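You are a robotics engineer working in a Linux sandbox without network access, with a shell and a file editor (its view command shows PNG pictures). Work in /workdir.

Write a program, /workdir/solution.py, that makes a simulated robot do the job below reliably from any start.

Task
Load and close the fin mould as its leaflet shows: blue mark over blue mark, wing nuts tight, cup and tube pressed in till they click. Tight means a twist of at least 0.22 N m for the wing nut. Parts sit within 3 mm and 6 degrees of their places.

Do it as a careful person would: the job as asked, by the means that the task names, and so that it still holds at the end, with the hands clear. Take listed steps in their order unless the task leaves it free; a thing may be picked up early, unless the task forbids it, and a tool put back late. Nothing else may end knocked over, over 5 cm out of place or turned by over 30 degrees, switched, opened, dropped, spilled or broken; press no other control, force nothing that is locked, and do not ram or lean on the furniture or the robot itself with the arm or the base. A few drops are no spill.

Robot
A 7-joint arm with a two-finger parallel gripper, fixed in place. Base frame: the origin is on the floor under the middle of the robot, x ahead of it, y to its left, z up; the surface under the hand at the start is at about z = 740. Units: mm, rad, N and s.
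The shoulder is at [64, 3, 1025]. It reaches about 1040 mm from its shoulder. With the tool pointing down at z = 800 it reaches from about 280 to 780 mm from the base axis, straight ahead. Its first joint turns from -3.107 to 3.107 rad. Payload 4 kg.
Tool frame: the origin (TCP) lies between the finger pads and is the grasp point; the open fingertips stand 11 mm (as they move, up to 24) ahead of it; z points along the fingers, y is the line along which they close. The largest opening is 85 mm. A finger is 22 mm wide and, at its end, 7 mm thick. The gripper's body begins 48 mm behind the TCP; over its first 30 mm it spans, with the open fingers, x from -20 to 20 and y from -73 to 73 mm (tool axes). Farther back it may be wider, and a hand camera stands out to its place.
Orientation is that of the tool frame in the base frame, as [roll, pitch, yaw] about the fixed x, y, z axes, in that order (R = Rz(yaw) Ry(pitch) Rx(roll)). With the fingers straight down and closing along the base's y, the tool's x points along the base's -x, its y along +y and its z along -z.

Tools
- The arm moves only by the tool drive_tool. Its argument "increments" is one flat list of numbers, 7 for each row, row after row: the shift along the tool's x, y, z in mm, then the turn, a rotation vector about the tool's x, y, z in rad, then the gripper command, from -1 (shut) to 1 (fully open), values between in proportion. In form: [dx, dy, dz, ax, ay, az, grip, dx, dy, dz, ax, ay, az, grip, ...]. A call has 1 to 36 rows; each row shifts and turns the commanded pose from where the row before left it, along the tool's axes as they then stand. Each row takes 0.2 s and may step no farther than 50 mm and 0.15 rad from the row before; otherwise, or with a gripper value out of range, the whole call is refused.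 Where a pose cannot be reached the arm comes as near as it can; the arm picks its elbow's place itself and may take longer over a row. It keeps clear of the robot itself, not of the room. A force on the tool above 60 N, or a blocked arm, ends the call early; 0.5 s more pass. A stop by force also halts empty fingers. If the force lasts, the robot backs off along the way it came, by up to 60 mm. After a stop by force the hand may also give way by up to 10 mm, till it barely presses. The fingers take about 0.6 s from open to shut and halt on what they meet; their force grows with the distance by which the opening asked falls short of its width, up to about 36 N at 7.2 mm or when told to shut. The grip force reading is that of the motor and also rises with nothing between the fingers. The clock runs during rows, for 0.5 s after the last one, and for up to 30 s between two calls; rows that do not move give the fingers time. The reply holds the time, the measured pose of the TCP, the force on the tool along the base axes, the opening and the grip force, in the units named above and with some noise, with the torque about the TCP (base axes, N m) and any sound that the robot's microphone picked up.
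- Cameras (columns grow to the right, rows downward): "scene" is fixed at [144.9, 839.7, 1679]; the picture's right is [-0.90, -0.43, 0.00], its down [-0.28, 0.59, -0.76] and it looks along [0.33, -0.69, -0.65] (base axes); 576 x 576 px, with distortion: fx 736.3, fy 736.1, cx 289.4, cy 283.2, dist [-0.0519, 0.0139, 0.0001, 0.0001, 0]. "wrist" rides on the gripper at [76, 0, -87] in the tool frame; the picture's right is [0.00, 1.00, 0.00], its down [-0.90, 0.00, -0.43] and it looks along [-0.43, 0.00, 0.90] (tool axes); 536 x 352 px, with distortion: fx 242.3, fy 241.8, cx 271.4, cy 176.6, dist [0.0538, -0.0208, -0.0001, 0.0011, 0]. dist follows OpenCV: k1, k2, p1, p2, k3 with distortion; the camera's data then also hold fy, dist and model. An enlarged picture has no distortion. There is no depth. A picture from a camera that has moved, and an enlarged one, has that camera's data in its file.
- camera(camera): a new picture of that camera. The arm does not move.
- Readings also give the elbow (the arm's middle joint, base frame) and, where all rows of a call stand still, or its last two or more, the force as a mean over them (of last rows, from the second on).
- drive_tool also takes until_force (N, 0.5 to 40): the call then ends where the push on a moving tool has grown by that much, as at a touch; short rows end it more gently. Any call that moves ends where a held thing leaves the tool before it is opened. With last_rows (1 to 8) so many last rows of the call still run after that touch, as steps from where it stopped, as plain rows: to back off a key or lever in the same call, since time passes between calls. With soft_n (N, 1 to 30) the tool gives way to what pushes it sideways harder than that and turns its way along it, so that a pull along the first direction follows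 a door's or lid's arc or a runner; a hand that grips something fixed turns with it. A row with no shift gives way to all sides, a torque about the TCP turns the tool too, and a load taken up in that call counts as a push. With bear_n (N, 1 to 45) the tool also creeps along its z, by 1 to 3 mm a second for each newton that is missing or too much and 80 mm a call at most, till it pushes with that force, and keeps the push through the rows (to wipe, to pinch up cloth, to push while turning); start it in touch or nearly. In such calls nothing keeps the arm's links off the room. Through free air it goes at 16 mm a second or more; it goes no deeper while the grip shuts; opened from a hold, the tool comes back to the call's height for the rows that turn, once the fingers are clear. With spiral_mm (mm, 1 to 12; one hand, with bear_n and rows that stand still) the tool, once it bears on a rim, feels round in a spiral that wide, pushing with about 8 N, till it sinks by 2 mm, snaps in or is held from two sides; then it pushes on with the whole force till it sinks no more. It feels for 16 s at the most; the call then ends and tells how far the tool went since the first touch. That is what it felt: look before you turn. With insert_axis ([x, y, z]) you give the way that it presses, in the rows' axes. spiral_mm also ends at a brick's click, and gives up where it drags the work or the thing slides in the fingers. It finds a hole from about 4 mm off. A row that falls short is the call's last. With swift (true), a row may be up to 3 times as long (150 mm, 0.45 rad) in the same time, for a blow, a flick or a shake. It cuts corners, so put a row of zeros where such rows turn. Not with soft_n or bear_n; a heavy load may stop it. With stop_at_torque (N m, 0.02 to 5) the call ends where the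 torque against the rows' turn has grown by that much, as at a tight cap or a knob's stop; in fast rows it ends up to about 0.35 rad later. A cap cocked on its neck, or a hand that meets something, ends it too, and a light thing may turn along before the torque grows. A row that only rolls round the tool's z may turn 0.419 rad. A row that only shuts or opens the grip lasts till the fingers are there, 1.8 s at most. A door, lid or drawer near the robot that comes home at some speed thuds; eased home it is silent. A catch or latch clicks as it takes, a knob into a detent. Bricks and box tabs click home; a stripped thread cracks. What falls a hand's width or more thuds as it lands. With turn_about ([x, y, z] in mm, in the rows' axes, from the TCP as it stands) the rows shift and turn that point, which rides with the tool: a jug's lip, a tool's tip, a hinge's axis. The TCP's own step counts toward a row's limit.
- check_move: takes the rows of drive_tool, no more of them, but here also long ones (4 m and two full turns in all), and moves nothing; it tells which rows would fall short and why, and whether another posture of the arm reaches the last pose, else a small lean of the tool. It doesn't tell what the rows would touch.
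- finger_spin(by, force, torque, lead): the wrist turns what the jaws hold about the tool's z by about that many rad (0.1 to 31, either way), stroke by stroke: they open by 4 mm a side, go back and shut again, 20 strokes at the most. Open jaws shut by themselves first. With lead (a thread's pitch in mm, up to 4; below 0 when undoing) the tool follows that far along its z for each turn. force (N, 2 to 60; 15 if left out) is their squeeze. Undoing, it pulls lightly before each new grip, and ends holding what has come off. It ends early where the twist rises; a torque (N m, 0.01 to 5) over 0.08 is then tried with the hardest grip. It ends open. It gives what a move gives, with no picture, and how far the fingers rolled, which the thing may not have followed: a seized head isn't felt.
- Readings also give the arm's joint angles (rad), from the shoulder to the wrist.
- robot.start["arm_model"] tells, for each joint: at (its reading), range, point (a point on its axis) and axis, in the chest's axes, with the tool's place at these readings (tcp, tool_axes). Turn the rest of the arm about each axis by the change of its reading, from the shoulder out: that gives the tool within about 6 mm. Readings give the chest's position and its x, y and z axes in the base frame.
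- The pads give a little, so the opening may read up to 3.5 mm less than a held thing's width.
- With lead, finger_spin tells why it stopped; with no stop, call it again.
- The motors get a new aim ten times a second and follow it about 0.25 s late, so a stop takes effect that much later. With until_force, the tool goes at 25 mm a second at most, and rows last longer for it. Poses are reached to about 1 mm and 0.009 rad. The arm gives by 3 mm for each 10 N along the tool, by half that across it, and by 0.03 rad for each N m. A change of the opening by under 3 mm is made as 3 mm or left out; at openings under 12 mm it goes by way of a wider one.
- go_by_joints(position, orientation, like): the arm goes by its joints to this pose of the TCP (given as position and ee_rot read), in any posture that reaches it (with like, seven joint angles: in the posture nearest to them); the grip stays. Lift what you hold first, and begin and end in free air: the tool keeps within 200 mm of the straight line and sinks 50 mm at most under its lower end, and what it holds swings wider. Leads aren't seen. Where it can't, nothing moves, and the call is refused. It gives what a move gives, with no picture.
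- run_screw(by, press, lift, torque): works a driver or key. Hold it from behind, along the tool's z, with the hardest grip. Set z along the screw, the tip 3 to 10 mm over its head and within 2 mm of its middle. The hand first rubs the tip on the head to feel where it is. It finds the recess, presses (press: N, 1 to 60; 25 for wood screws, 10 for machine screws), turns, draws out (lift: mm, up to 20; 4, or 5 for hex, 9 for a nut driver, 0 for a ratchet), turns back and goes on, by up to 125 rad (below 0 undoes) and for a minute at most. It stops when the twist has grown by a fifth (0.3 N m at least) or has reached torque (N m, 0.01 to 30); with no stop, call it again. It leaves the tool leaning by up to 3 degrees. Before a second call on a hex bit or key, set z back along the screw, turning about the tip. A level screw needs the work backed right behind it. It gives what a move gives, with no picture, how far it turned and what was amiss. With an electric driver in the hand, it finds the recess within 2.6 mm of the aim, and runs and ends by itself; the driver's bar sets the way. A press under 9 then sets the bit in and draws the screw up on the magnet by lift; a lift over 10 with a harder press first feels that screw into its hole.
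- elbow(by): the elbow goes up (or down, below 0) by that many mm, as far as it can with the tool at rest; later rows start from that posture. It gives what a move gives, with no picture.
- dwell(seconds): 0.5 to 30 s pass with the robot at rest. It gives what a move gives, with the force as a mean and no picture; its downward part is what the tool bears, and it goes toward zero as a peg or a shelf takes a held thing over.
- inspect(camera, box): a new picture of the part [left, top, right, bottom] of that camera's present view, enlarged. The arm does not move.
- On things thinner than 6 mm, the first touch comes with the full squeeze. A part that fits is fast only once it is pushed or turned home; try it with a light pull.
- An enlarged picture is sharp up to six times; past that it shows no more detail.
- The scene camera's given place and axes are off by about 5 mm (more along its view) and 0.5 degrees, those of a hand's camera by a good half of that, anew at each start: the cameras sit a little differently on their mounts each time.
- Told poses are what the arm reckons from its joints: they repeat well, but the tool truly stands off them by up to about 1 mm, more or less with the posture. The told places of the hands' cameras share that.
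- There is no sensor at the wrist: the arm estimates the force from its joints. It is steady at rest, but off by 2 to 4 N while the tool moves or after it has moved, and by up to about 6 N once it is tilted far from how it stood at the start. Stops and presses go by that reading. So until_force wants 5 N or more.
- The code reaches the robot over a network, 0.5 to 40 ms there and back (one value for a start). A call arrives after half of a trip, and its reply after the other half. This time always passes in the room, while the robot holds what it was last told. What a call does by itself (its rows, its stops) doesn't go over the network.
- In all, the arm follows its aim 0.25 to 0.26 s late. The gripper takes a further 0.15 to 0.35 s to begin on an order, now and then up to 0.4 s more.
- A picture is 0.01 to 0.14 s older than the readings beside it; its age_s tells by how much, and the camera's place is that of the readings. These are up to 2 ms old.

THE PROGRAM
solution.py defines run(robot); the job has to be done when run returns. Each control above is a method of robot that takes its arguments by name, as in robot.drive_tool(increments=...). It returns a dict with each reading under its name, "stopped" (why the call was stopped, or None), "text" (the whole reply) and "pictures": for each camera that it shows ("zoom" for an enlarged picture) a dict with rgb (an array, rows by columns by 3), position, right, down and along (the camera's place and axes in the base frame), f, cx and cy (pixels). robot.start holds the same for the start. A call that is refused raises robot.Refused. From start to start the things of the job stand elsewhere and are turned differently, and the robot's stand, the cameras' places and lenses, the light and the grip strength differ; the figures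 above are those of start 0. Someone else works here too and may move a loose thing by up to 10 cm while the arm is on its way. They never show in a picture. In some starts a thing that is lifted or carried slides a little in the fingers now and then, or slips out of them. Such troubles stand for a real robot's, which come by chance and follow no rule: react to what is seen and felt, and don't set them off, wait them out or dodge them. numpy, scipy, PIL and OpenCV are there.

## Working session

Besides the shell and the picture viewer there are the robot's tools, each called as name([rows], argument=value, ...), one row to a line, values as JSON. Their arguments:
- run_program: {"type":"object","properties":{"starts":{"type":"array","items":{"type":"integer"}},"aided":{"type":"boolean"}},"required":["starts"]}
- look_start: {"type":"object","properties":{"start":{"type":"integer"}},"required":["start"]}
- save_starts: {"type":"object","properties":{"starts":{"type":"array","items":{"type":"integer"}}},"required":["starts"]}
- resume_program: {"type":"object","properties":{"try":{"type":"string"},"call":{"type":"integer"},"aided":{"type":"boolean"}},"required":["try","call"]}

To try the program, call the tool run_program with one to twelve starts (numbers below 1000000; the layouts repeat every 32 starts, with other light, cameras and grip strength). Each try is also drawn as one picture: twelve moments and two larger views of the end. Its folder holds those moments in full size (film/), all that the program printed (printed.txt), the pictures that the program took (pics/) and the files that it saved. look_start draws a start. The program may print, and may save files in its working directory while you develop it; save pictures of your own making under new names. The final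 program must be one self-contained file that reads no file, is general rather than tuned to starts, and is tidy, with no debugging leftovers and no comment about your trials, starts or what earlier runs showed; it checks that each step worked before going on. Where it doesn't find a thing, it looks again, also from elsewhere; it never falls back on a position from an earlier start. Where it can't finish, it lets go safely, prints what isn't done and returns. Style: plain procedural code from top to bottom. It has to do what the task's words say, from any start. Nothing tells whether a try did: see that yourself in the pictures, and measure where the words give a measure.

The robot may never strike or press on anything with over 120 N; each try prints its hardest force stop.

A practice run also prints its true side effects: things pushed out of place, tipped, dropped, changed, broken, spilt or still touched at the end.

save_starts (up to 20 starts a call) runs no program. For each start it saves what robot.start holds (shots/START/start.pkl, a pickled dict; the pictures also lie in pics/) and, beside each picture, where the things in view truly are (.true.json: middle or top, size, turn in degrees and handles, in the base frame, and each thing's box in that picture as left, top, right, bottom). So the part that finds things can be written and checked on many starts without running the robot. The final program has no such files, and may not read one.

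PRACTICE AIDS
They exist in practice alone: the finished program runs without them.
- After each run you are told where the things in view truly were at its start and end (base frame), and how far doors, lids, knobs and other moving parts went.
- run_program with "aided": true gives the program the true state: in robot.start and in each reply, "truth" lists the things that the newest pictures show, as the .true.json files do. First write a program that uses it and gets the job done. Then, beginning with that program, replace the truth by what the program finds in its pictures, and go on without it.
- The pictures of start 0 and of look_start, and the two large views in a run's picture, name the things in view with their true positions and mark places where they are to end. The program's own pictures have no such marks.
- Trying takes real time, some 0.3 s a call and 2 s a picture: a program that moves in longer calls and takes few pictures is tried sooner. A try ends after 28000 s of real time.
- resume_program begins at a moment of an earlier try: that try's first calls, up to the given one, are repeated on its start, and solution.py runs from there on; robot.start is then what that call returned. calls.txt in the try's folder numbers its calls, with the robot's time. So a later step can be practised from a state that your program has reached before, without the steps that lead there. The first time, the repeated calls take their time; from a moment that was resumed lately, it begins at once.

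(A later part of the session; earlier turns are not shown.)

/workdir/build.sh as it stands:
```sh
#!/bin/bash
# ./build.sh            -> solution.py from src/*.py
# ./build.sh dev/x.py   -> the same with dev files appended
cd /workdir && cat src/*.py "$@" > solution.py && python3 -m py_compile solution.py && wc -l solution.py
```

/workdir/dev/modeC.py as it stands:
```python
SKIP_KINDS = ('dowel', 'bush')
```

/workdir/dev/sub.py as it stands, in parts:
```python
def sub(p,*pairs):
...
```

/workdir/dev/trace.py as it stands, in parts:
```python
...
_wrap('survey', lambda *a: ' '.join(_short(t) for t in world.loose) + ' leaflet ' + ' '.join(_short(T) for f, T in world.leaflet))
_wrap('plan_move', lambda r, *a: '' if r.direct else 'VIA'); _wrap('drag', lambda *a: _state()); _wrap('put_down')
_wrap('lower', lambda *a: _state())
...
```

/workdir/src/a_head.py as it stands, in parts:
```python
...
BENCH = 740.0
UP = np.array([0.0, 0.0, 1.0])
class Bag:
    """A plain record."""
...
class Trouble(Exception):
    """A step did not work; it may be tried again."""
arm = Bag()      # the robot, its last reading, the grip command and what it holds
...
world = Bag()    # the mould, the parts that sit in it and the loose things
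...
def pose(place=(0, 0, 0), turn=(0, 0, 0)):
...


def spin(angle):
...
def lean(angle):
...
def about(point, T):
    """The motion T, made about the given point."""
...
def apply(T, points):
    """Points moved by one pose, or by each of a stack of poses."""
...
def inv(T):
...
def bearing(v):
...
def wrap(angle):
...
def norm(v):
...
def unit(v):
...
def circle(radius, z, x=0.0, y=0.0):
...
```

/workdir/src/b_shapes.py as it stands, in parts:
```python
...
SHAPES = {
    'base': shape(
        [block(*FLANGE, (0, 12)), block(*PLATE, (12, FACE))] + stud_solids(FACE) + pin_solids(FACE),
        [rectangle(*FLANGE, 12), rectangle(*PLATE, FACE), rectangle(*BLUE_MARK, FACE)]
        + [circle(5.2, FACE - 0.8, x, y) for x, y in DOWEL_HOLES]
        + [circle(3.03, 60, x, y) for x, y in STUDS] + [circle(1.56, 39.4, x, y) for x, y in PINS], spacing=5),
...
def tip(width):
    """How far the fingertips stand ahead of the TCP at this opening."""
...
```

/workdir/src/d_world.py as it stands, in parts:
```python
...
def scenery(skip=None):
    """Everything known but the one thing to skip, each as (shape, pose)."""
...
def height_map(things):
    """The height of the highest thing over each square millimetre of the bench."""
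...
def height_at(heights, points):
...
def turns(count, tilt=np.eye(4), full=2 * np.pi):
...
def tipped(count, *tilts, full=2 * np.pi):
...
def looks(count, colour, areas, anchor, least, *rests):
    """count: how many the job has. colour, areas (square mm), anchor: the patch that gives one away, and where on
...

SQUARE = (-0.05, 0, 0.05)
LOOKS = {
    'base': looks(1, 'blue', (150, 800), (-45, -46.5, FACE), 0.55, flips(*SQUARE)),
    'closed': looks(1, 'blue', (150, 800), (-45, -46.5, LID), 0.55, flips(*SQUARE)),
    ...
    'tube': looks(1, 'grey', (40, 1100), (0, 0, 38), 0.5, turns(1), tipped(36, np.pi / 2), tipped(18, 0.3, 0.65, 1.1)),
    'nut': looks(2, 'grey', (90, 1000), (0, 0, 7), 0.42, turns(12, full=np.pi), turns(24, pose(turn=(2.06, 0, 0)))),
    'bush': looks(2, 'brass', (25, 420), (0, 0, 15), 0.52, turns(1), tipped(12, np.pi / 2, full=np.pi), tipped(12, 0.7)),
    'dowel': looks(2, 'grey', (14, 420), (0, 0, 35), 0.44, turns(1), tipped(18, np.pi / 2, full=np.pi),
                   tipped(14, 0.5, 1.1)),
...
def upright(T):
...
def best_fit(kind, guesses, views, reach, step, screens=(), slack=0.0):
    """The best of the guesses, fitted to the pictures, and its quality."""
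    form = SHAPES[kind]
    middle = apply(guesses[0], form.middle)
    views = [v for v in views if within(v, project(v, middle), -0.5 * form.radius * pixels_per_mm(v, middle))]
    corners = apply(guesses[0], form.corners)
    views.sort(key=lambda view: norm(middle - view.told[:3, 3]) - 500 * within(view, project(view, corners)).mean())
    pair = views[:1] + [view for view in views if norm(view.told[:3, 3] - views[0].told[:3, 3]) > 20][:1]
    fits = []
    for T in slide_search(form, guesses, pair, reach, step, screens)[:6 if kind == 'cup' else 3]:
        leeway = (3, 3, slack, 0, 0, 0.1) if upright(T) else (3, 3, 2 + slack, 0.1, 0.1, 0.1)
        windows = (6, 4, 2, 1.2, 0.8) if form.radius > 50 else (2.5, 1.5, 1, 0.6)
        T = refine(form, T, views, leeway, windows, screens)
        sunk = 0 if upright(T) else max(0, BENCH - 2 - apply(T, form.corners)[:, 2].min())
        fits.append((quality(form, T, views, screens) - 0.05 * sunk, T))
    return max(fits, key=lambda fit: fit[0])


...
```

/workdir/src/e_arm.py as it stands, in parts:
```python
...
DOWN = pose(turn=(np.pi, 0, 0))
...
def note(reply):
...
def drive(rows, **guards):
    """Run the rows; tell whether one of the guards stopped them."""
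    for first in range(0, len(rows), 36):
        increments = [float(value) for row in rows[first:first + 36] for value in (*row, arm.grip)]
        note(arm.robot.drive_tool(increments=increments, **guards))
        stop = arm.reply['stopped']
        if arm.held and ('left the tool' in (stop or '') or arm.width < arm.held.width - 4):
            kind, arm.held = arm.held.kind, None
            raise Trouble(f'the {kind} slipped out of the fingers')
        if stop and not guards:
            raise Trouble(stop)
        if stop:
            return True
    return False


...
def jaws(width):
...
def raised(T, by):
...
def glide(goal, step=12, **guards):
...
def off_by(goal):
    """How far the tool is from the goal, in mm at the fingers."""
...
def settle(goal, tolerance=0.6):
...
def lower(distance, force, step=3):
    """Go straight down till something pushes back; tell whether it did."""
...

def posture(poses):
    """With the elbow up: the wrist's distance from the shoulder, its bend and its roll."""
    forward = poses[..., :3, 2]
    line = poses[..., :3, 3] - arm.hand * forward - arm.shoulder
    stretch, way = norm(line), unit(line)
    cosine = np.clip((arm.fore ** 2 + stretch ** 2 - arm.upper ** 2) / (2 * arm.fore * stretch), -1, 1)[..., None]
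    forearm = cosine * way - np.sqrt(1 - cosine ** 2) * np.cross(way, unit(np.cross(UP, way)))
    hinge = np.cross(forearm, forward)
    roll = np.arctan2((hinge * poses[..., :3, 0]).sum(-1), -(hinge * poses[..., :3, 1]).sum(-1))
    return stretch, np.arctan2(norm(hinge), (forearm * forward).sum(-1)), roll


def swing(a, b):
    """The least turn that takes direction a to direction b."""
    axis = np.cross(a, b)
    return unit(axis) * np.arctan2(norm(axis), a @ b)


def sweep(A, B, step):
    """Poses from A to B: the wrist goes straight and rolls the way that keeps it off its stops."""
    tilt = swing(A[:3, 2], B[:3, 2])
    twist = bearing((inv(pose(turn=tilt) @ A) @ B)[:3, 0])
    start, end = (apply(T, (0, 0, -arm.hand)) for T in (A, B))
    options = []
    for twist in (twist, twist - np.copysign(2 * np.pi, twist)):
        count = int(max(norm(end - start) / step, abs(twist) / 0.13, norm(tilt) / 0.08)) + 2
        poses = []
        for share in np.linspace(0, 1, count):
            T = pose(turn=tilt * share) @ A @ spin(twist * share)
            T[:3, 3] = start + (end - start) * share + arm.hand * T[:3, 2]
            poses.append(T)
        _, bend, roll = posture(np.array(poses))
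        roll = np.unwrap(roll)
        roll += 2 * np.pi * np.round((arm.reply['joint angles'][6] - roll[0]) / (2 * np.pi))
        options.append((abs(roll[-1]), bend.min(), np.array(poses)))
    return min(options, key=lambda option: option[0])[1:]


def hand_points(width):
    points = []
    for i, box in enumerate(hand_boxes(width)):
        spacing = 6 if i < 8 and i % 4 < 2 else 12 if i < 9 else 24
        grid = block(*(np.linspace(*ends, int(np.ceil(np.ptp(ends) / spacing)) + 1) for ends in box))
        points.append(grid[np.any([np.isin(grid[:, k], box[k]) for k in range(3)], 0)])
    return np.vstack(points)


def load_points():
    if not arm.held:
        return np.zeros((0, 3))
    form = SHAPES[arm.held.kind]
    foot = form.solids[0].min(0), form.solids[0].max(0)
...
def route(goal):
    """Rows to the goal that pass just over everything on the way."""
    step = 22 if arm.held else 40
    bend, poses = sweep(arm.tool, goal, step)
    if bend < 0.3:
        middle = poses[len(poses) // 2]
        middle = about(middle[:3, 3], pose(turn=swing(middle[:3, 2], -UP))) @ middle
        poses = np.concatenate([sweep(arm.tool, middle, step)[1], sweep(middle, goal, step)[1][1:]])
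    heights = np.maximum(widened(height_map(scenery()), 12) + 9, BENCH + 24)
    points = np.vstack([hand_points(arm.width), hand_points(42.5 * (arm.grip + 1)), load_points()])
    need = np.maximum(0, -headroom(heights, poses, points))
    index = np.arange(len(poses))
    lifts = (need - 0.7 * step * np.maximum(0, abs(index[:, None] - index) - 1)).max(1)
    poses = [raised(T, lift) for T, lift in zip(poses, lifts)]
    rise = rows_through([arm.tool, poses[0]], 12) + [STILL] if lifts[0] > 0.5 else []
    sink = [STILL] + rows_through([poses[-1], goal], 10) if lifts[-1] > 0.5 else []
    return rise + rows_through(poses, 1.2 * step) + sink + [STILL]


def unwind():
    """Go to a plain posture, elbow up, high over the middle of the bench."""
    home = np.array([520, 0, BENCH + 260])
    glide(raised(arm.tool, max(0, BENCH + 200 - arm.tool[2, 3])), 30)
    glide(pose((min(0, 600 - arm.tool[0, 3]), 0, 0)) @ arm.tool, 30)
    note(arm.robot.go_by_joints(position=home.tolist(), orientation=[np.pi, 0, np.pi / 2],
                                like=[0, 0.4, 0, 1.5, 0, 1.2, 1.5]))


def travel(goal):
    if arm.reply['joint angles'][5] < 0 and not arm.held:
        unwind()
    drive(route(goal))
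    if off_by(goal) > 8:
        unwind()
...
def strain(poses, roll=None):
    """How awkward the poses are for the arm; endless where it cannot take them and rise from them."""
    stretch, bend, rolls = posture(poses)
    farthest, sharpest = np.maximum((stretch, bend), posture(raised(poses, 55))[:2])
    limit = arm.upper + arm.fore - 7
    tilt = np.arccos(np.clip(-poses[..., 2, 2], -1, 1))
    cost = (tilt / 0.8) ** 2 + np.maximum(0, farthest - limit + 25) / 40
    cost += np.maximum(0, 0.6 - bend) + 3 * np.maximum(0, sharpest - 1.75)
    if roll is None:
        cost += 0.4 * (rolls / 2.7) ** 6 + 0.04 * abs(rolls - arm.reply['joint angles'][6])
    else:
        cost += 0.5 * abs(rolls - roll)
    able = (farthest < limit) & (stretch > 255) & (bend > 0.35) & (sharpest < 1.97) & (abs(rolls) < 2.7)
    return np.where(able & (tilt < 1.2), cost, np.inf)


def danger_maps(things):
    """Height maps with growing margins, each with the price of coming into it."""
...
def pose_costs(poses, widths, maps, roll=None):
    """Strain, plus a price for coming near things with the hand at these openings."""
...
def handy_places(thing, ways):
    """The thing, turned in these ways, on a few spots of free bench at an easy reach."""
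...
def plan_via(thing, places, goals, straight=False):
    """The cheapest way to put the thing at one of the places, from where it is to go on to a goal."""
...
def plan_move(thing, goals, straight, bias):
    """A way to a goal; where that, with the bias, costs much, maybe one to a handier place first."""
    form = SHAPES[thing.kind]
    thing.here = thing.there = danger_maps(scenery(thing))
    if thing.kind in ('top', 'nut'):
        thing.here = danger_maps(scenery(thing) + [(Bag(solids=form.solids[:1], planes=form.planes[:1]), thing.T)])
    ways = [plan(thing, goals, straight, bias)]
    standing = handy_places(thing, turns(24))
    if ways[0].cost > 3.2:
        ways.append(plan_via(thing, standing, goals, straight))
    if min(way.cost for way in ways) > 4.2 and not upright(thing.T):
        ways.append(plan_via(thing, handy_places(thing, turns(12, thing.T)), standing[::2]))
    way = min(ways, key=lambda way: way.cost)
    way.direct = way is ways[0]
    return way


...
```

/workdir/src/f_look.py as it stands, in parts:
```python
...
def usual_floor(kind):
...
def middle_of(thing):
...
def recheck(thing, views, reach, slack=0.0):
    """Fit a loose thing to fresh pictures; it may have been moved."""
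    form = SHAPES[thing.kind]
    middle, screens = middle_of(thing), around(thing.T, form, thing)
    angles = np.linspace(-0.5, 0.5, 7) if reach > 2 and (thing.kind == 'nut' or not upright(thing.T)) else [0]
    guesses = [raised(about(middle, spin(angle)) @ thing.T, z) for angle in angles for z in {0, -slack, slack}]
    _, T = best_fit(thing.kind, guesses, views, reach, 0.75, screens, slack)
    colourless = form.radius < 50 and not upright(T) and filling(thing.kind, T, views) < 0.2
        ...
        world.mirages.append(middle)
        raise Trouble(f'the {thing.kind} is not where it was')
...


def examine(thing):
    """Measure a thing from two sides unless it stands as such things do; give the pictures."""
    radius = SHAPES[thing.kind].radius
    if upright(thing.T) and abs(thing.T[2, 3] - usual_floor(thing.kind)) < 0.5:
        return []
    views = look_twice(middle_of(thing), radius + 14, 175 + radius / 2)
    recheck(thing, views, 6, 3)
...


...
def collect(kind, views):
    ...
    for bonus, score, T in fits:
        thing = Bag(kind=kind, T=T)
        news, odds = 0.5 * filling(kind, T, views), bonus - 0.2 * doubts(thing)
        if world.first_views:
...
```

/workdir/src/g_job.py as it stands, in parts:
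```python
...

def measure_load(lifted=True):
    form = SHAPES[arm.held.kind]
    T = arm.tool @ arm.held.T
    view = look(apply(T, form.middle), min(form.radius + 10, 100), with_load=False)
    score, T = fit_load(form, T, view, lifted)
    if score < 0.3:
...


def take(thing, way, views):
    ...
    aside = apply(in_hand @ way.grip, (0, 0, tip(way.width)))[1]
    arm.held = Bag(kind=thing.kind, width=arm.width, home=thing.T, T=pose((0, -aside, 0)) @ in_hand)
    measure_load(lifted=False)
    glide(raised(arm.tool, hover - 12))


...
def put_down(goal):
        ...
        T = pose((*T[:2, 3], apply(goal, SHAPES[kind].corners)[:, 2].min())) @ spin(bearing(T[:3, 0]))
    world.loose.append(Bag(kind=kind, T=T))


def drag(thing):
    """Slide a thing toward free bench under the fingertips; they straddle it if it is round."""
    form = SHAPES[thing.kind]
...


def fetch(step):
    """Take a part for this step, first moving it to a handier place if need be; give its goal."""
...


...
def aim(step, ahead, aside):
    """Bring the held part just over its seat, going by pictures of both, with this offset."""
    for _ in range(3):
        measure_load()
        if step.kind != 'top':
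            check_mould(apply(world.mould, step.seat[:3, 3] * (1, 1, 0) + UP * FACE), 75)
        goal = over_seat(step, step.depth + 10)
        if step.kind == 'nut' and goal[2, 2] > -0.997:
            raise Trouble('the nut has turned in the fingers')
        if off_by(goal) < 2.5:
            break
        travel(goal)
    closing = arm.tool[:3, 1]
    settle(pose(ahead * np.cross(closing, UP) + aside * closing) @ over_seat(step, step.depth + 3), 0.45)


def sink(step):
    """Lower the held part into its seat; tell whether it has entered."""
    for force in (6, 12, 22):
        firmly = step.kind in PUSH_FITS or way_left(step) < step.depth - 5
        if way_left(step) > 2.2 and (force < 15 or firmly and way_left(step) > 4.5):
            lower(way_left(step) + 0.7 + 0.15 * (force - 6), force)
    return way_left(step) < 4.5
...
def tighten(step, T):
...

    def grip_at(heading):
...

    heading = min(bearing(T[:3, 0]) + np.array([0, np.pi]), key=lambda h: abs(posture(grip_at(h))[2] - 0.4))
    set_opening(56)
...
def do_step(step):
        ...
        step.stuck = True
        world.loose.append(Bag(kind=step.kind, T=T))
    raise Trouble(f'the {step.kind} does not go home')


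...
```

```bash
cd /workdir && cp -r src /tmp/src_022 && cat > /tmp/e1.py <<'EOF'
exec(open('/workdir/dev/sub.py').read())
s=open('/workdir/src/e_arm.py').read()
a=s.index('def posture(poses):'); b=s.index('def hand_points(width):')
s=s[:a]+'''def swing(a, b):
    """The least turn that takes direction a to direction b."""
    axis = np.cross(a, b)
    return unit(axis) * np.arctan2(norm(axis), a @ b)


def forearm(wrists):
    """The forearm's axes for these places of the wrist, with the elbow up: y is level and z runs along it."""
    stretch, way = norm(wrists - arm.shoulder), unit(wrists - arm.shoulder)
    cosine = np.clip((arm.fore ** 2 + stretch ** 2 - arm.upper ** 2) / (2 * arm.fore * stretch), -1, 1)[..., None]
    left = unit(np.cross(UP, way))
    forward = cosine * way - np.sqrt(1 - cosine ** 2) * np.cross(way, left)
    return np.stack([np.cross(left, forward), left, forward], -1)


def posture(poses):
    """The wrist's place and its three angles: round the forearm, off the forearm's line, and round the hand."""
    wrists = apply(poses, (0, 0, -arm.hand))
    R = np.swapaxes(forearm(wrists), -1, -2) @ poses[..., :3, :3]
    return Bag(wrist=wrists, stretch=norm(wrists - arm.shoulder), side=bearing(R[..., 2]),
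               bend=np.arccos(np.clip(R[..., 2, 2], -1, 1)), roll=bearing(R[..., 2, :]))


def sweep(goal, step):
    """Poses to the goal: the wrist goes straight and its angles change evenly, which keeps them off their stops."""
    start, end = (np.array([*at.wrist, at.side, at.bend, at.roll]) for at in (posture(arm.tool), posture(goal)))
    rolled = arm.reply['joint angles'][6]
    end[5] = start[5] + wrap(rolled + end[5] - start[5]) - rolled
    change = end - start
    count = int(max(norm(change[:3]) / step, norm(change[3:5]) / 0.09, abs(change[5]) / 0.13)) + 2
    poses = []
    for *wrist, side, bend, roll in np.linspace(start, end, count):
        T = pose(wrist)
        T[:3, :3] = forearm(T[:3, 3])
        poses.append(T @ spin(side) @ lean(bend) @ spin(np.pi - roll) @ pose(UP * arm.hand))
    return np.array(poses)


'''+s[b:]
open('/workdir/src/e_arm.py','w').write(s)
sub('e_arm.py',
('''        if stop:
            return True
    return False
''','''        if stop or 'out of reach' in arm.reply['text']:
            return bool(stop)
    return False
'''),
('''    bend, poses = sweep(arm.tool, goal, step)
    if bend < 0.3:
        middle = poses[len(poses) // 2]
        middle = about(middle[:3, 3], pose(turn=swing(middle[:3, 2], -UP))) @ middle
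        poses = np.concatenate([sweep(arm.tool, middle, step)[1], sweep(middle, goal, step)[1][1:]])
''','''    poses = sweep(goal, step)
'''),
('''    note(arm.robot.go_by_joints(position=home.tolist(), orientation=[np.pi, 0, np.pi / 2],
                                like=[0, 0.4, 0, 1.5, 0, 1.2, 1.5]))


def travel(goal):
    if arm.reply['joint angles'][5] < 0 and not arm.held:
        unwind()
    drive(route(goal))
''','''    for _ in range(3):
        try:
            return note(arm.robot.go_by_joints(position=home.tolist(), orientation=[np.pi, 0, np.pi / 2],
                                               like=[0, 0.4, 0, 1.5, 0, 1.2, 1.5]))
        except arm.robot.Refused:
            plumb = pose(turn=swing(arm.tool[:3, 2], -UP)) @ arm.tool @ spin(0.7 * arm.reply['joint angles'][6])
            plumb[:3, 3] = home
            glide(plumb, 30)
            note(arm.robot.elbow(by=300))
    raise Trouble('the arm does not come to a plain posture')


def travel(goal):
    plain = posture(arm.tool)
    if norm(wrap(np.subtract(arm.reply['joint angles'][5:], (plain.bend, plain.roll)))) > 0.5 and off_by(goal) > 50:
        note(arm.robot.elbow(by=300))
    if arm.reply['joint angles'][5] < 0 and not arm.held:
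        unwind()
    drive(route(goal))
'''),
('''    stretch, bend, rolls = posture(poses)
    farthest, sharpest = np.maximum((stretch, bend), posture(raised(poses, 55))[:2])
''','''    low, high = posture(poses), posture(raised(poses, 55))
    farthest, sharpest = np.maximum(low.stretch, high.stretch), np.maximum(low.bend, high.bend)
'''),
('''    cost += np.maximum(0, 0.6 - bend) + 3 * np.maximum(0, sharpest - 1.75)
    if roll is None:
        cost += 0.4 * (rolls / 2.7) ** 6 + 0.04 * abs(rolls - arm.reply['joint angles'][6])
    else:
        cost += 0.5 * abs(rolls - roll)
    able = (farthest < limit) & (stretch > 255) & (bend > 0.35) & (sharpest < 1.97) & (abs(rolls) < 2.7)
    return np.where(able & (tilt < 1.2), cost, np.inf)
''','''    cost += 2 * np.maximum(0, 0.7 - low.bend) + 3 * np.maximum(0, sharpest - 1.75)
    cost += 0.4 * np.maximum(0, abs(low.side) - 0.8)
    if roll is None:
        cost += 0.4 * (low.roll / 2.7) ** 6 + 0.04 * abs(low.roll - arm.reply['joint angles'][6])
    else:
        cost += 0.5 * abs(low.roll - roll)
    able = (farthest < limit) & (low.stretch > 255) & (low.bend > 0.35) & (sharpest < 1.97)
    return np.where(able & (abs(low.side) < 2.85) & (abs(low.roll) < 2.7) & (tilt < 1.2), cost, np.inf)
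'''),
('''    if min(way.cost for way in ways) > 4.2 and not upright(thing.T):
        ways.append(plan_via(thing, handy_places(thing, turns(12, thing.T)), standing[::2]))
''','''    if min(way.cost for way in ways) > 4.2 and not upright(thing.T) and form.radius < 50:
        sides = [NUT_ON_SIDE, inv(NUT_ON_SIDE)] if thing.kind == 'nut' else [lean(np.pi / 2)]
        lying = [way for side in sides for way in turns(12, side)]
        ways.append(plan_via(thing, handy_places(thing, lying), standing[::2]))
'''))
sub('d_world.py',
('''SQUARE = (-0.05, 0, 0.05)
''','''SQUARE = (-0.05, 0, 0.05)
NUT_ON_SIDE = pose(turn=(2.06, 0, 0))
'''),
('''turns(12, full=np.pi), turns(24, pose(turn=(2.06, 0, 0)))),
    'bush': looks(2, 'brass', (25, 420), (0, 0, 15), 0.52, turns(1), tipped(12, np.pi / 2, full=np.pi), tipped(12, 0.7)),
''','''turns(12, full=np.pi), turns(24, NUT_ON_SIDE),
                 tipped(12, np.pi, full=np.pi)),
    'bush': looks(2, 'brass', (25, 420), (0, 0, 15), 0.52, turns(1), tipped(12, np.pi / 2, full=np.pi),
                  tipped(12, 0.7)),
'''),
('''leeway = (3, 3, slack, 0, 0, 0.1) if upright(T) else (3, 3, 2 + slack, 0.1, 0.1, 0.1)''','''leeway = (3, 3, slack, 0, 0, 0.1) if upright(T) else (3, 3, 2 + slack, 0.1, 0.1, 0.1)'''))
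sub('f_look.py',
('''    guesses = [raised(about(middle, spin(angle)) @ thing.T, z) for angle in angles for z in {0, -slack, slack}]
''','''    levels = slack * (np.arange(-3, 4) if len(angles) == 1 else np.arange(-1, 2))
    guesses = [raised(about(middle, spin(angle)) @ thing.T, z) for angle in angles for z in np.unique(levels)]
'''),
('''    """Measure a thing from two sides unless it stands as such things do; give the pictures."""
    radius = SHAPES[thing.kind].radius
    if upright(thing.T) and abs(thing.T[2, 3] - usual_floor(thing.kind)) < 0.5:
        return []
''','''    """Measure a thing from two sides unless it stands as it was laid out; give the pictures."""
    radius = SHAPES[thing.kind].radius
    if upright(thing.T) and not thing.moved:
        return []
'''),
('''        thing = Bag(kind=kind, T=T)
        news,''','''        thing = Bag(kind=kind, T=T, moved=bool(world.first_views))
        news,'''))
s=open('/workdir/src/g_job.py').read()
a=s.index('def drag(thing):'); b=s.index('def fetch(step):')
s=s[:a]+'''def shove(thing):
    """Push a thing toward free bench with the side of the shut fingers."""
    form = SHAPES[thing.kind]
    corners, middle = apply(thing.T, form.corners), middle_of(thing)
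    low, high = corners[:, 2].min(), corners[:, 2].max()
    crowd = cv2.blur(np.clip(height_map(scenery(thing)) - low - 2, 0, 15), (15, 15))
    starts, shifts, costs = [], [], []
    for way in circle(1, 0):
        blocked = sum(height_at(crowd, corners + distance * way).mean() for distance in (10, 20, 35))
        behind = -((corners - middle) @ way).min()
        for share, depth, turn in product((0.5, 0.75, 1), (0.35, 0.7), turns(4)):
            spot = np.append((middle - (share * behind + 14) * way)[:2], high - depth * (high - low))
            starts.append(pose(spot) @ spin(bearing(way)) @ turn @ DOWN @ pose(-UP * tip(0)))
            shifts.append(pose(45 * way))
            costs.append(0.2 * blocked + share - depth + 0.005 * norm(middle + 35 * way - (540, 0, BENCH)))
    starts, shifts = np.array(starts), np.array(shifts)
    costs += pose_costs(starts, [0], danger_maps(scenery()))
    costs += sum(pose_costs(some, [0], thing.there) for some in (shifts @ starts, (shifts @ starts + starts) / 2))
    if np.isfinite(costs.min()):
        start, shift = starts[costs.argmin()], shifts[costs.argmin()]
        jaws(0)
        travel(raised(start, high - low + 8))
        settle(raised(start, high - low + 4), 1.0)
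        if not lower(high - low + 4, 7):
            glide(shift @ start, 4, until_force=8)
        glide(raised(arm.tool, 40))


'''+s[b:]
open('/workdir/src/g_job.py','w').write(s)
sub('g_job.py',
('''            drag(thing)
''','''            shove(thing)
'''),
('''def measure_load(lifted=True):
    form = SHAPES[arm.held.kind]
    T = arm.tool @ arm.held.T
''','''def measure_load(lifted=True):
    """See how the part sits in the fingers, starting each time from how it was gripped."""
    form = SHAPES[arm.held.kind]
    T = arm.tool @ arm.held.gripped
'''),
('''    arm.held = Bag(kind=thing.kind, width=arm.width, home=thing.T, T=pose((0, -aside, 0)) @ in_hand)
    measure_load(lifted=False)
''','''    in_hand = pose((0, -aside, 0)) @ in_hand
    arm.held = Bag(kind=thing.kind, width=arm.width, home=thing.T, gripped=in_hand, T=in_hand)
    measure_load(lifted=False)
    arm.held.gripped = arm.held.T
'''),
('''    world.loose.append(Bag(kind=kind, T=T))
''','''    world.loose.append(Bag(kind=kind, T=T, moved=True))
'''),
('''        world.loose.append(Bag(kind=step.kind, T=T))
''','''        world.loose.append(Bag(kind=step.kind, T=T, moved=True))
'''),
('''abs(posture(grip_at(h))[2] - 0.4))''','''abs(posture(grip_at(h)).roll - 0.4))'''))
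EOF
python3 /tmp/e1.py; sed -i "s/_wrap('drag'/_wrap('shove'/" dev/trace.py; grep -n "posture(" src/*.py dev/t3[1-9].py; cat dev/t31.py | head -30; cat dev/t36.py
```

```text
src/e_arm.py:93:def posture(poses):
src/e_arm.py:103:    start, end = (np.array([*at.wrist, at.side, at.bend, at.roll]) for at in (posture(arm.tool), posture(goal)))
src/e_arm.py:167:    plain = posture(arm.tool)
src/e_arm.py:184:    low, high = posture(poses), posture(raised(poses, 55))
src/g_job.py:304:    heading = min(bearing(T[:3, 0]) + np.array([0, np.pi]), key=lambda h: abs(posture(grip_at(h)).roll - 0.4))
exec(open('/workdir/dev/off.py').read())
# replay later surveys: t31.py run index[,index]
start=pickle.load(open(sorted(glob.glob('/workdir/shots/*/start.pkl'))[0],'rb'))
joints=np.array(start['arm_model']['point'])
arm.shoulder=np.array(start['chest position'])+(*joints[0,:2],joints[1,2]); arm.upper,arm.fore=norm(joints[3]-joints[1]),norm(joints[5]-joints[3]); arm.hand=norm(start['arm_model']['tcp']-joints[5])
arm.reply={'joint angles':[0]*7}; arm.width=85; arm.held=None
def restore(run,i):
    global S,scan
    S=scans(run); st=pickle.load(open(f'/workdir/runs/{run}/surveys.pkl','rb'))[i]
    world.mould=st['mould']; world.done=[Bag(kind=k,seat=s) for k,s in st['done']]; world.loose=[Bag(kind=k,T=T) for k,T in st['loose']]
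    world.mirages=list(st['mirages']); world.mishap=st.get("mishap",np.array([550,0,800])); world.obstacles=[]; world.leaflet=[]; world.first_views=S[0] if i else []; world.scans=i
    scan=lambda: S[i]
    return {t.kind+str(t.T[:2,3].round(-1)) for t in world.loose}
calibrate=lambda v: None; borne_out=lambda t: True
def replay(run,i):
    restore(run,i); known=list(world.loose); t=time.time(); survey()
    print(run,i,'new:',' '.join(t.kind+sh(t.T)+str(apply(t.T,SHAPES[t.kind].middle).round()) for t in world.loose if t not in known),'lost:',[t.kind for t in known if t not in world.loose],f'{time.time()-t:.0f}s')
if __name__=='__main__' and len(sys.argv)>2:
    for i in sys.argv[2].split(','): replay(sys.argv[1],int(i))
import sys; A=sys.argv; sys.argv=A[:1]
exec(open('/workdir/dev/t31.py').read())
# planner test for fallen parts: t36.py kind n
kind=A[1]; rng=np.random.default_rng(int(A[3]) if len(A)>3 else 0); form=SHAPES[kind]; steps=leaflet_steps()
def tl(T): return f'{np.degrees(np.arccos(-T[2,2]))*np.sign(T[2,0]+1e-9):.0f}'
for n in range(int(A[2])):
    run=['019_start4','019_start5','019_start6','019_start7','019_start8','019_start10'][n%6]
    st=pickle.load(open(f'/workdir/runs/{run}/surveys.pkl','rb'))[1]
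    k=rng.choice([i for i,s in enumerate(steps) if s.kind==kind]); step=steps[k]
    world.mould=st['mould']; world.done=steps[:k]; world.leaflet=[]; world.obstacles=[]
    gone={s.kind for s in steps[:k+1]}; world.loose=[Bag(kind=a,T=T) for a,T in st['loose'] if a not in gone]
    H=widened(height_map(scenery()),int(form.radius)+3)
    while True:
        p=np.array([rng.uniform(380,740),rng.uniform(-300,300),BENCH])
        if height_at(H,p)<=BENCH: break
    way=rng.choice(np.array(LOOKS[kind].rests[kind!='cup'])); T=rested(form,spin(rng.uniform(0,6.28))@way@pose(turn=rng.normal(0,.008,3))@spin(rng.uniform(0,6)*(kind in ROUND)),BENCH+rng.normal(0,.3)); T=pose((p-apply(T,form.middle))*(1,1,0))@T
    thing=Bag(kind=kind,T=T); world.loose.append(thing); line=f'{run[4:]:8}{sh(T)}'; t=time.time()
    goals=world.mould@step.seat@np.array(turns(24))
    for moves in range(4):
        w=plan_move(thing,goals,kind=='nut',-moves)
        if w.cost>50: line+=' NOWAY'; break
        pad=apply(inv(w.grip),(0,0,0))
        line+=f' | c{w.cost:.1f} w{w.width} tilt {tl(w.start@w.grip)}>{tl(w.goal@w.grip)}'+(' done' if w.direct else ' via'+('-up' if upright(w.goal) else ''))
        if w.direct: break
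        thing.T=w.goal if w.goal[2,2]<.65 else rested(form,about(w.goal[:3,3],pose(turn=swing(w.goal[:3,2],UP)))@w.goal,BENCH)
    print(line,f'{time.time()-t:.0f}s',flush=True)
```

```bash
cd /workdir && ./build.sh && nproc && (for k in tube cup dowel nut; do (timeout 550 python3 dev/t36.py $k 12 1 > /tmp/p_$k.txt 2>&1 &) ; done; sleep 1; while pgrep -f t36.py >/dev/null; do sleep 3; done; for k in tube cup dowel nut; do echo $k; cat /tmp/p_$k.txt; done)
```

```text
1600 solution.py
2
tube
start4  [540,274,747 h81 z-9 t90] | c4.0 w13 tilt -0>0 via | c2.4 w13 tilt -45>45 done 46s
start5  [401,175,746 h-26 z-116 t90] | c4.7 w13 tilt -8>-8 via | c2.3 w13 tilt -45>45 done 33s
start6  [525,-203,746 h-1 z90 t91] | c3.6 w13 tilt -46>45 done 24s
start7  [596,-147,748 h58 z148 t91] | c4.2 w13 tilt 1>0 via | c2.5 w13 tilt -45>45 done 24s
start8  [696,-297,747 h-35 z55 t90] | c4.5 w13 tilt 7>8 via | c2.7 w13 tilt -45>45 done 22s
start10 [427,168,747 h166 z76 t90] | c3.4 w13 tilt -45>45 done 22s
start4  [696,193,746 h20 z110 t90] | c3.5 w13 tilt -45>45 done 19s
start5  [506,-171,746 h-87 z180 t89] | c4.2 w13 tilt -37>53 done 20s
start6  [392,79,746 h8 z98 t90] | c3.5 w13 tilt -45>45 done 18s
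start7  [680,-237,747 h177 z-93 t90] | c4.1 w13 tilt 0>0 via | c2.5 w13 tilt -45>45 done 23s
start8  [498,-302,747 h-77 z13 t90] | c4.2 w13 tilt 0>0 via | c2.6 w13 tilt -45>45 done 22s
start10 [517,237,747 h47 z-43 t91] | c4.1 w13 tilt -1>0 via | c2.4 w13 tilt -45>45 done 24s
cup
start4  [545,267,754 h116 z11 t78] | c2.5 w31.6 tilt -18>60 done 0s
start5  [371,157,754 h100 z-16 t77] | c1.7 w31.6 tilt -40>37 done 0s
start6  [525,-198,756 h-1 z90 t91] | c3.2 w31.6 tilt -46>45 via-up | c-0.9 w31.6 tilt 0>0 done 14s
start7  [558,-123,754 h-123 z-32 t78] | c2.6 w31.6 tilt -26>52 done 0s
start8  [727,-266,765 h148 z-150 t103] | c3.5 w31.6 tilt -51>52 done 12s
start10 [435,172,756 h-174 z96 t90] | c2.4 w31.6 tilt -45>45 done 0s
start4  [669,220,764 h-95 z-10 t103] | c3.1 w31.6 tilt -6>8 via | c1.5 w31.6 tilt -45>45 done 13s
start5  [483,-190,764 h144 z95 t102] | c3.4 w31.6 tilt -50>52 done 9s
start6  [378,87,755 h-32 z58 t90] | c7.0 w40 tilt 0>0 via | c2.4 w31.6 tilt 60>-30 done 9s
start7  [697,-253,765 h125 z-153 t103] | c3.8 w31.6 tilt -51>52 done 9s
start8  [529,-316,756 h18 z108 t90] | c3.0 w31.6 tilt -45>45 done 0s
start10 [550,207,753 h-138 z137 t78] | c2.0 w31.6 tilt -40>37 done 0s
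dowel
start4  [716,-231,745 h161 z71 t90] | c4.3 w10 tilt 0>0 via | c4.2 w10 tilt -45>45 via-up | c-1.7 w10 tilt -8>-8 done 47s
start5  [477,-41,745 h-42 z48 t90] | c4.1 w10 tilt -30>60 via-up | c-0.9 w10 tilt 0>-0 done 15s
start6  [716,283,745 h-109 z-19 t90] | c4.5 w10 tilt -38>52 via-up | c-0.8 w10 tilt 0>-0 done 16s
start7  [613,182,745 h-30 z-120 t90] | c4.2 w10 tilt 0>0 via | c4.1 w10 tilt 60>-30 done 19s
start8  [547,0,745 h-69 z21 t90] | c4.6 w10 tilt -30>60 via-up | c-0.8 w10 tilt 0>0 done 12s
start10 [448,-269,745 h177 z87 t90] | c4.1 w10 tilt -45>45 via-up | c-0.9 w10 tilt 0>-0 done 11s
start4  [654,211,745 h121 z-148 t90] | c4.2 w10 tilt 0>0 via | c3.0 w10 tilt 60>-30 done 11s
start5  [605,246,744 h-72 z18 t90] | c5.0 w10 tilt 0>0 via | c2.9 w10 tilt 60>-30 done 9s
start6  [420,201,745 h-71 z-161 t90] | c4.7 w10 tilt 0>0 via | c2.8 w10 tilt 60>-30 done 10s
start7  [460,-58,745 h-52 z38 t90] | c4.6 w10 tilt -30>60 via-up | c-0.9 w10 tilt 0>-0 done 11s
start8  [486,-147,745 h-94 z176 t90] | c4.5 w10 tilt -30>60 via-up | c-0.7 w10 tilt -8>-7 done 11s
start10 [437,-180,745 h83 z173 t90] | c4.2 w10 tilt -45>45 via-up | c-0.8 w10 tilt 0>-0 done 10s
nut
start4  [719,-222,752 h162 z72 t118] | c8.4 w42 tilt -28>56 via | c0.4 w15 tilt 0>-0 done 4s
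start5  [490,170,752 h109 z19 t118] | c6.5 w42 tilt -36>48 via | c0.4 w15 tilt 0>0 done 2s
start6  [490,-10,752 h-98 z172 t117] NOWAY 2s
start7  [609,157,752 h-154 z116 t118] NOWAY 5s
start8  [557,-0,751 h136 z46 t118] | c6.6 w42 tilt -28>56 via | c0.5 w15 tilt 0>0 done 4s
start10 [456,-257,752 h-127 z143 t118] NOWAY 2s
start4  [644,209,752 h-34 z-123 t118] | c7.1 w42 tilt -35>48 via | c0.5 w15 tilt 0>-0 done 4s
start5  [585,-279,752 h47 z-43 t118] NOWAY 2s
start6  [407,203,752 h-31 z-121 t118] | c8.2 w42 tilt -28>56 via | c0.4 w15 tilt 0>-0 done 3s
start7  [469,-40,751 h38 z-52 t118] | c6.5 w42 tilt -28>56 via | c0.4 w15 tilt 0>-0 done 3s
start8  [599,191,752 h63 z-27 t118] | c6.8 w42 tilt -28>56 via | c0.7 w15 tilt 0>0 done 3s
start10 [601,205,751 h-84 z-173 t117] NOWAY 3s
```

```bash
cd /workdir && grep -n "NOWAY" runs/02*/trace.txt | cut -c1-160; for r in runs/02[02]*; do echo $r $(grep -c . $r/calls.txt); done; sed -n 1,5p runs/022_start3/calls.txt
```

```text
runs/021_start17/trace.txt:26: 158.4 plan_move(dowel[765.1,103.7,740.0 h27 t0.0],..,False,0) -> NOWAY 
runs/022_start11/trace.txt:107: 462.8 plan_move(nut[397.3,-29.9,752.3 h-21 t62.4],..,True,0) -> NOWAY 
runs/022_start14/trace.txt:122: 523.9 plan_move(nut[507.7,-76.1,752.1 h-116 t61.8],..,True,0) -> NOWAY 
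runs/022_start16/trace.txt:23: 119.8 plan_move(core[594.7,9.6,749.4 h-160 t15.0],..,False,0) -> NOWAY 
runs/022_start16/trace.txt:33: 172.3 plan_move(core[594.4,9.8,749.5 h-160 t14.6],..,False,4) -> NOWAY 
runs/022_start16/trace.txt:43: 223.1 plan_move(core[594.9,9.5,748.7 h-160 t13.5],..,False,0) -> NOWAY 
runs/020_start11 912
runs/020_start12 808
runs/020_start13 753
runs/020_start15 790
runs/020_start16 1068
runs/020_start3 955
runs/022_start11 1023
runs/022_start14 1147
runs/022_start15 817
runs/022_start16 1235
runs/022_start3 1075
runs/022_start7 937
1 0.0 s camera
2 1.4 s drive_tool
3 2.3 s drive_tool
4 3.2 s drive_tool
5 6.2 s go_by_joints
```

```bash
cd /workdir && ./build.sh dev/trace.py dev/collect.py dev/drops.py dev/modeC.py
```

```text
1750 solution.py
```

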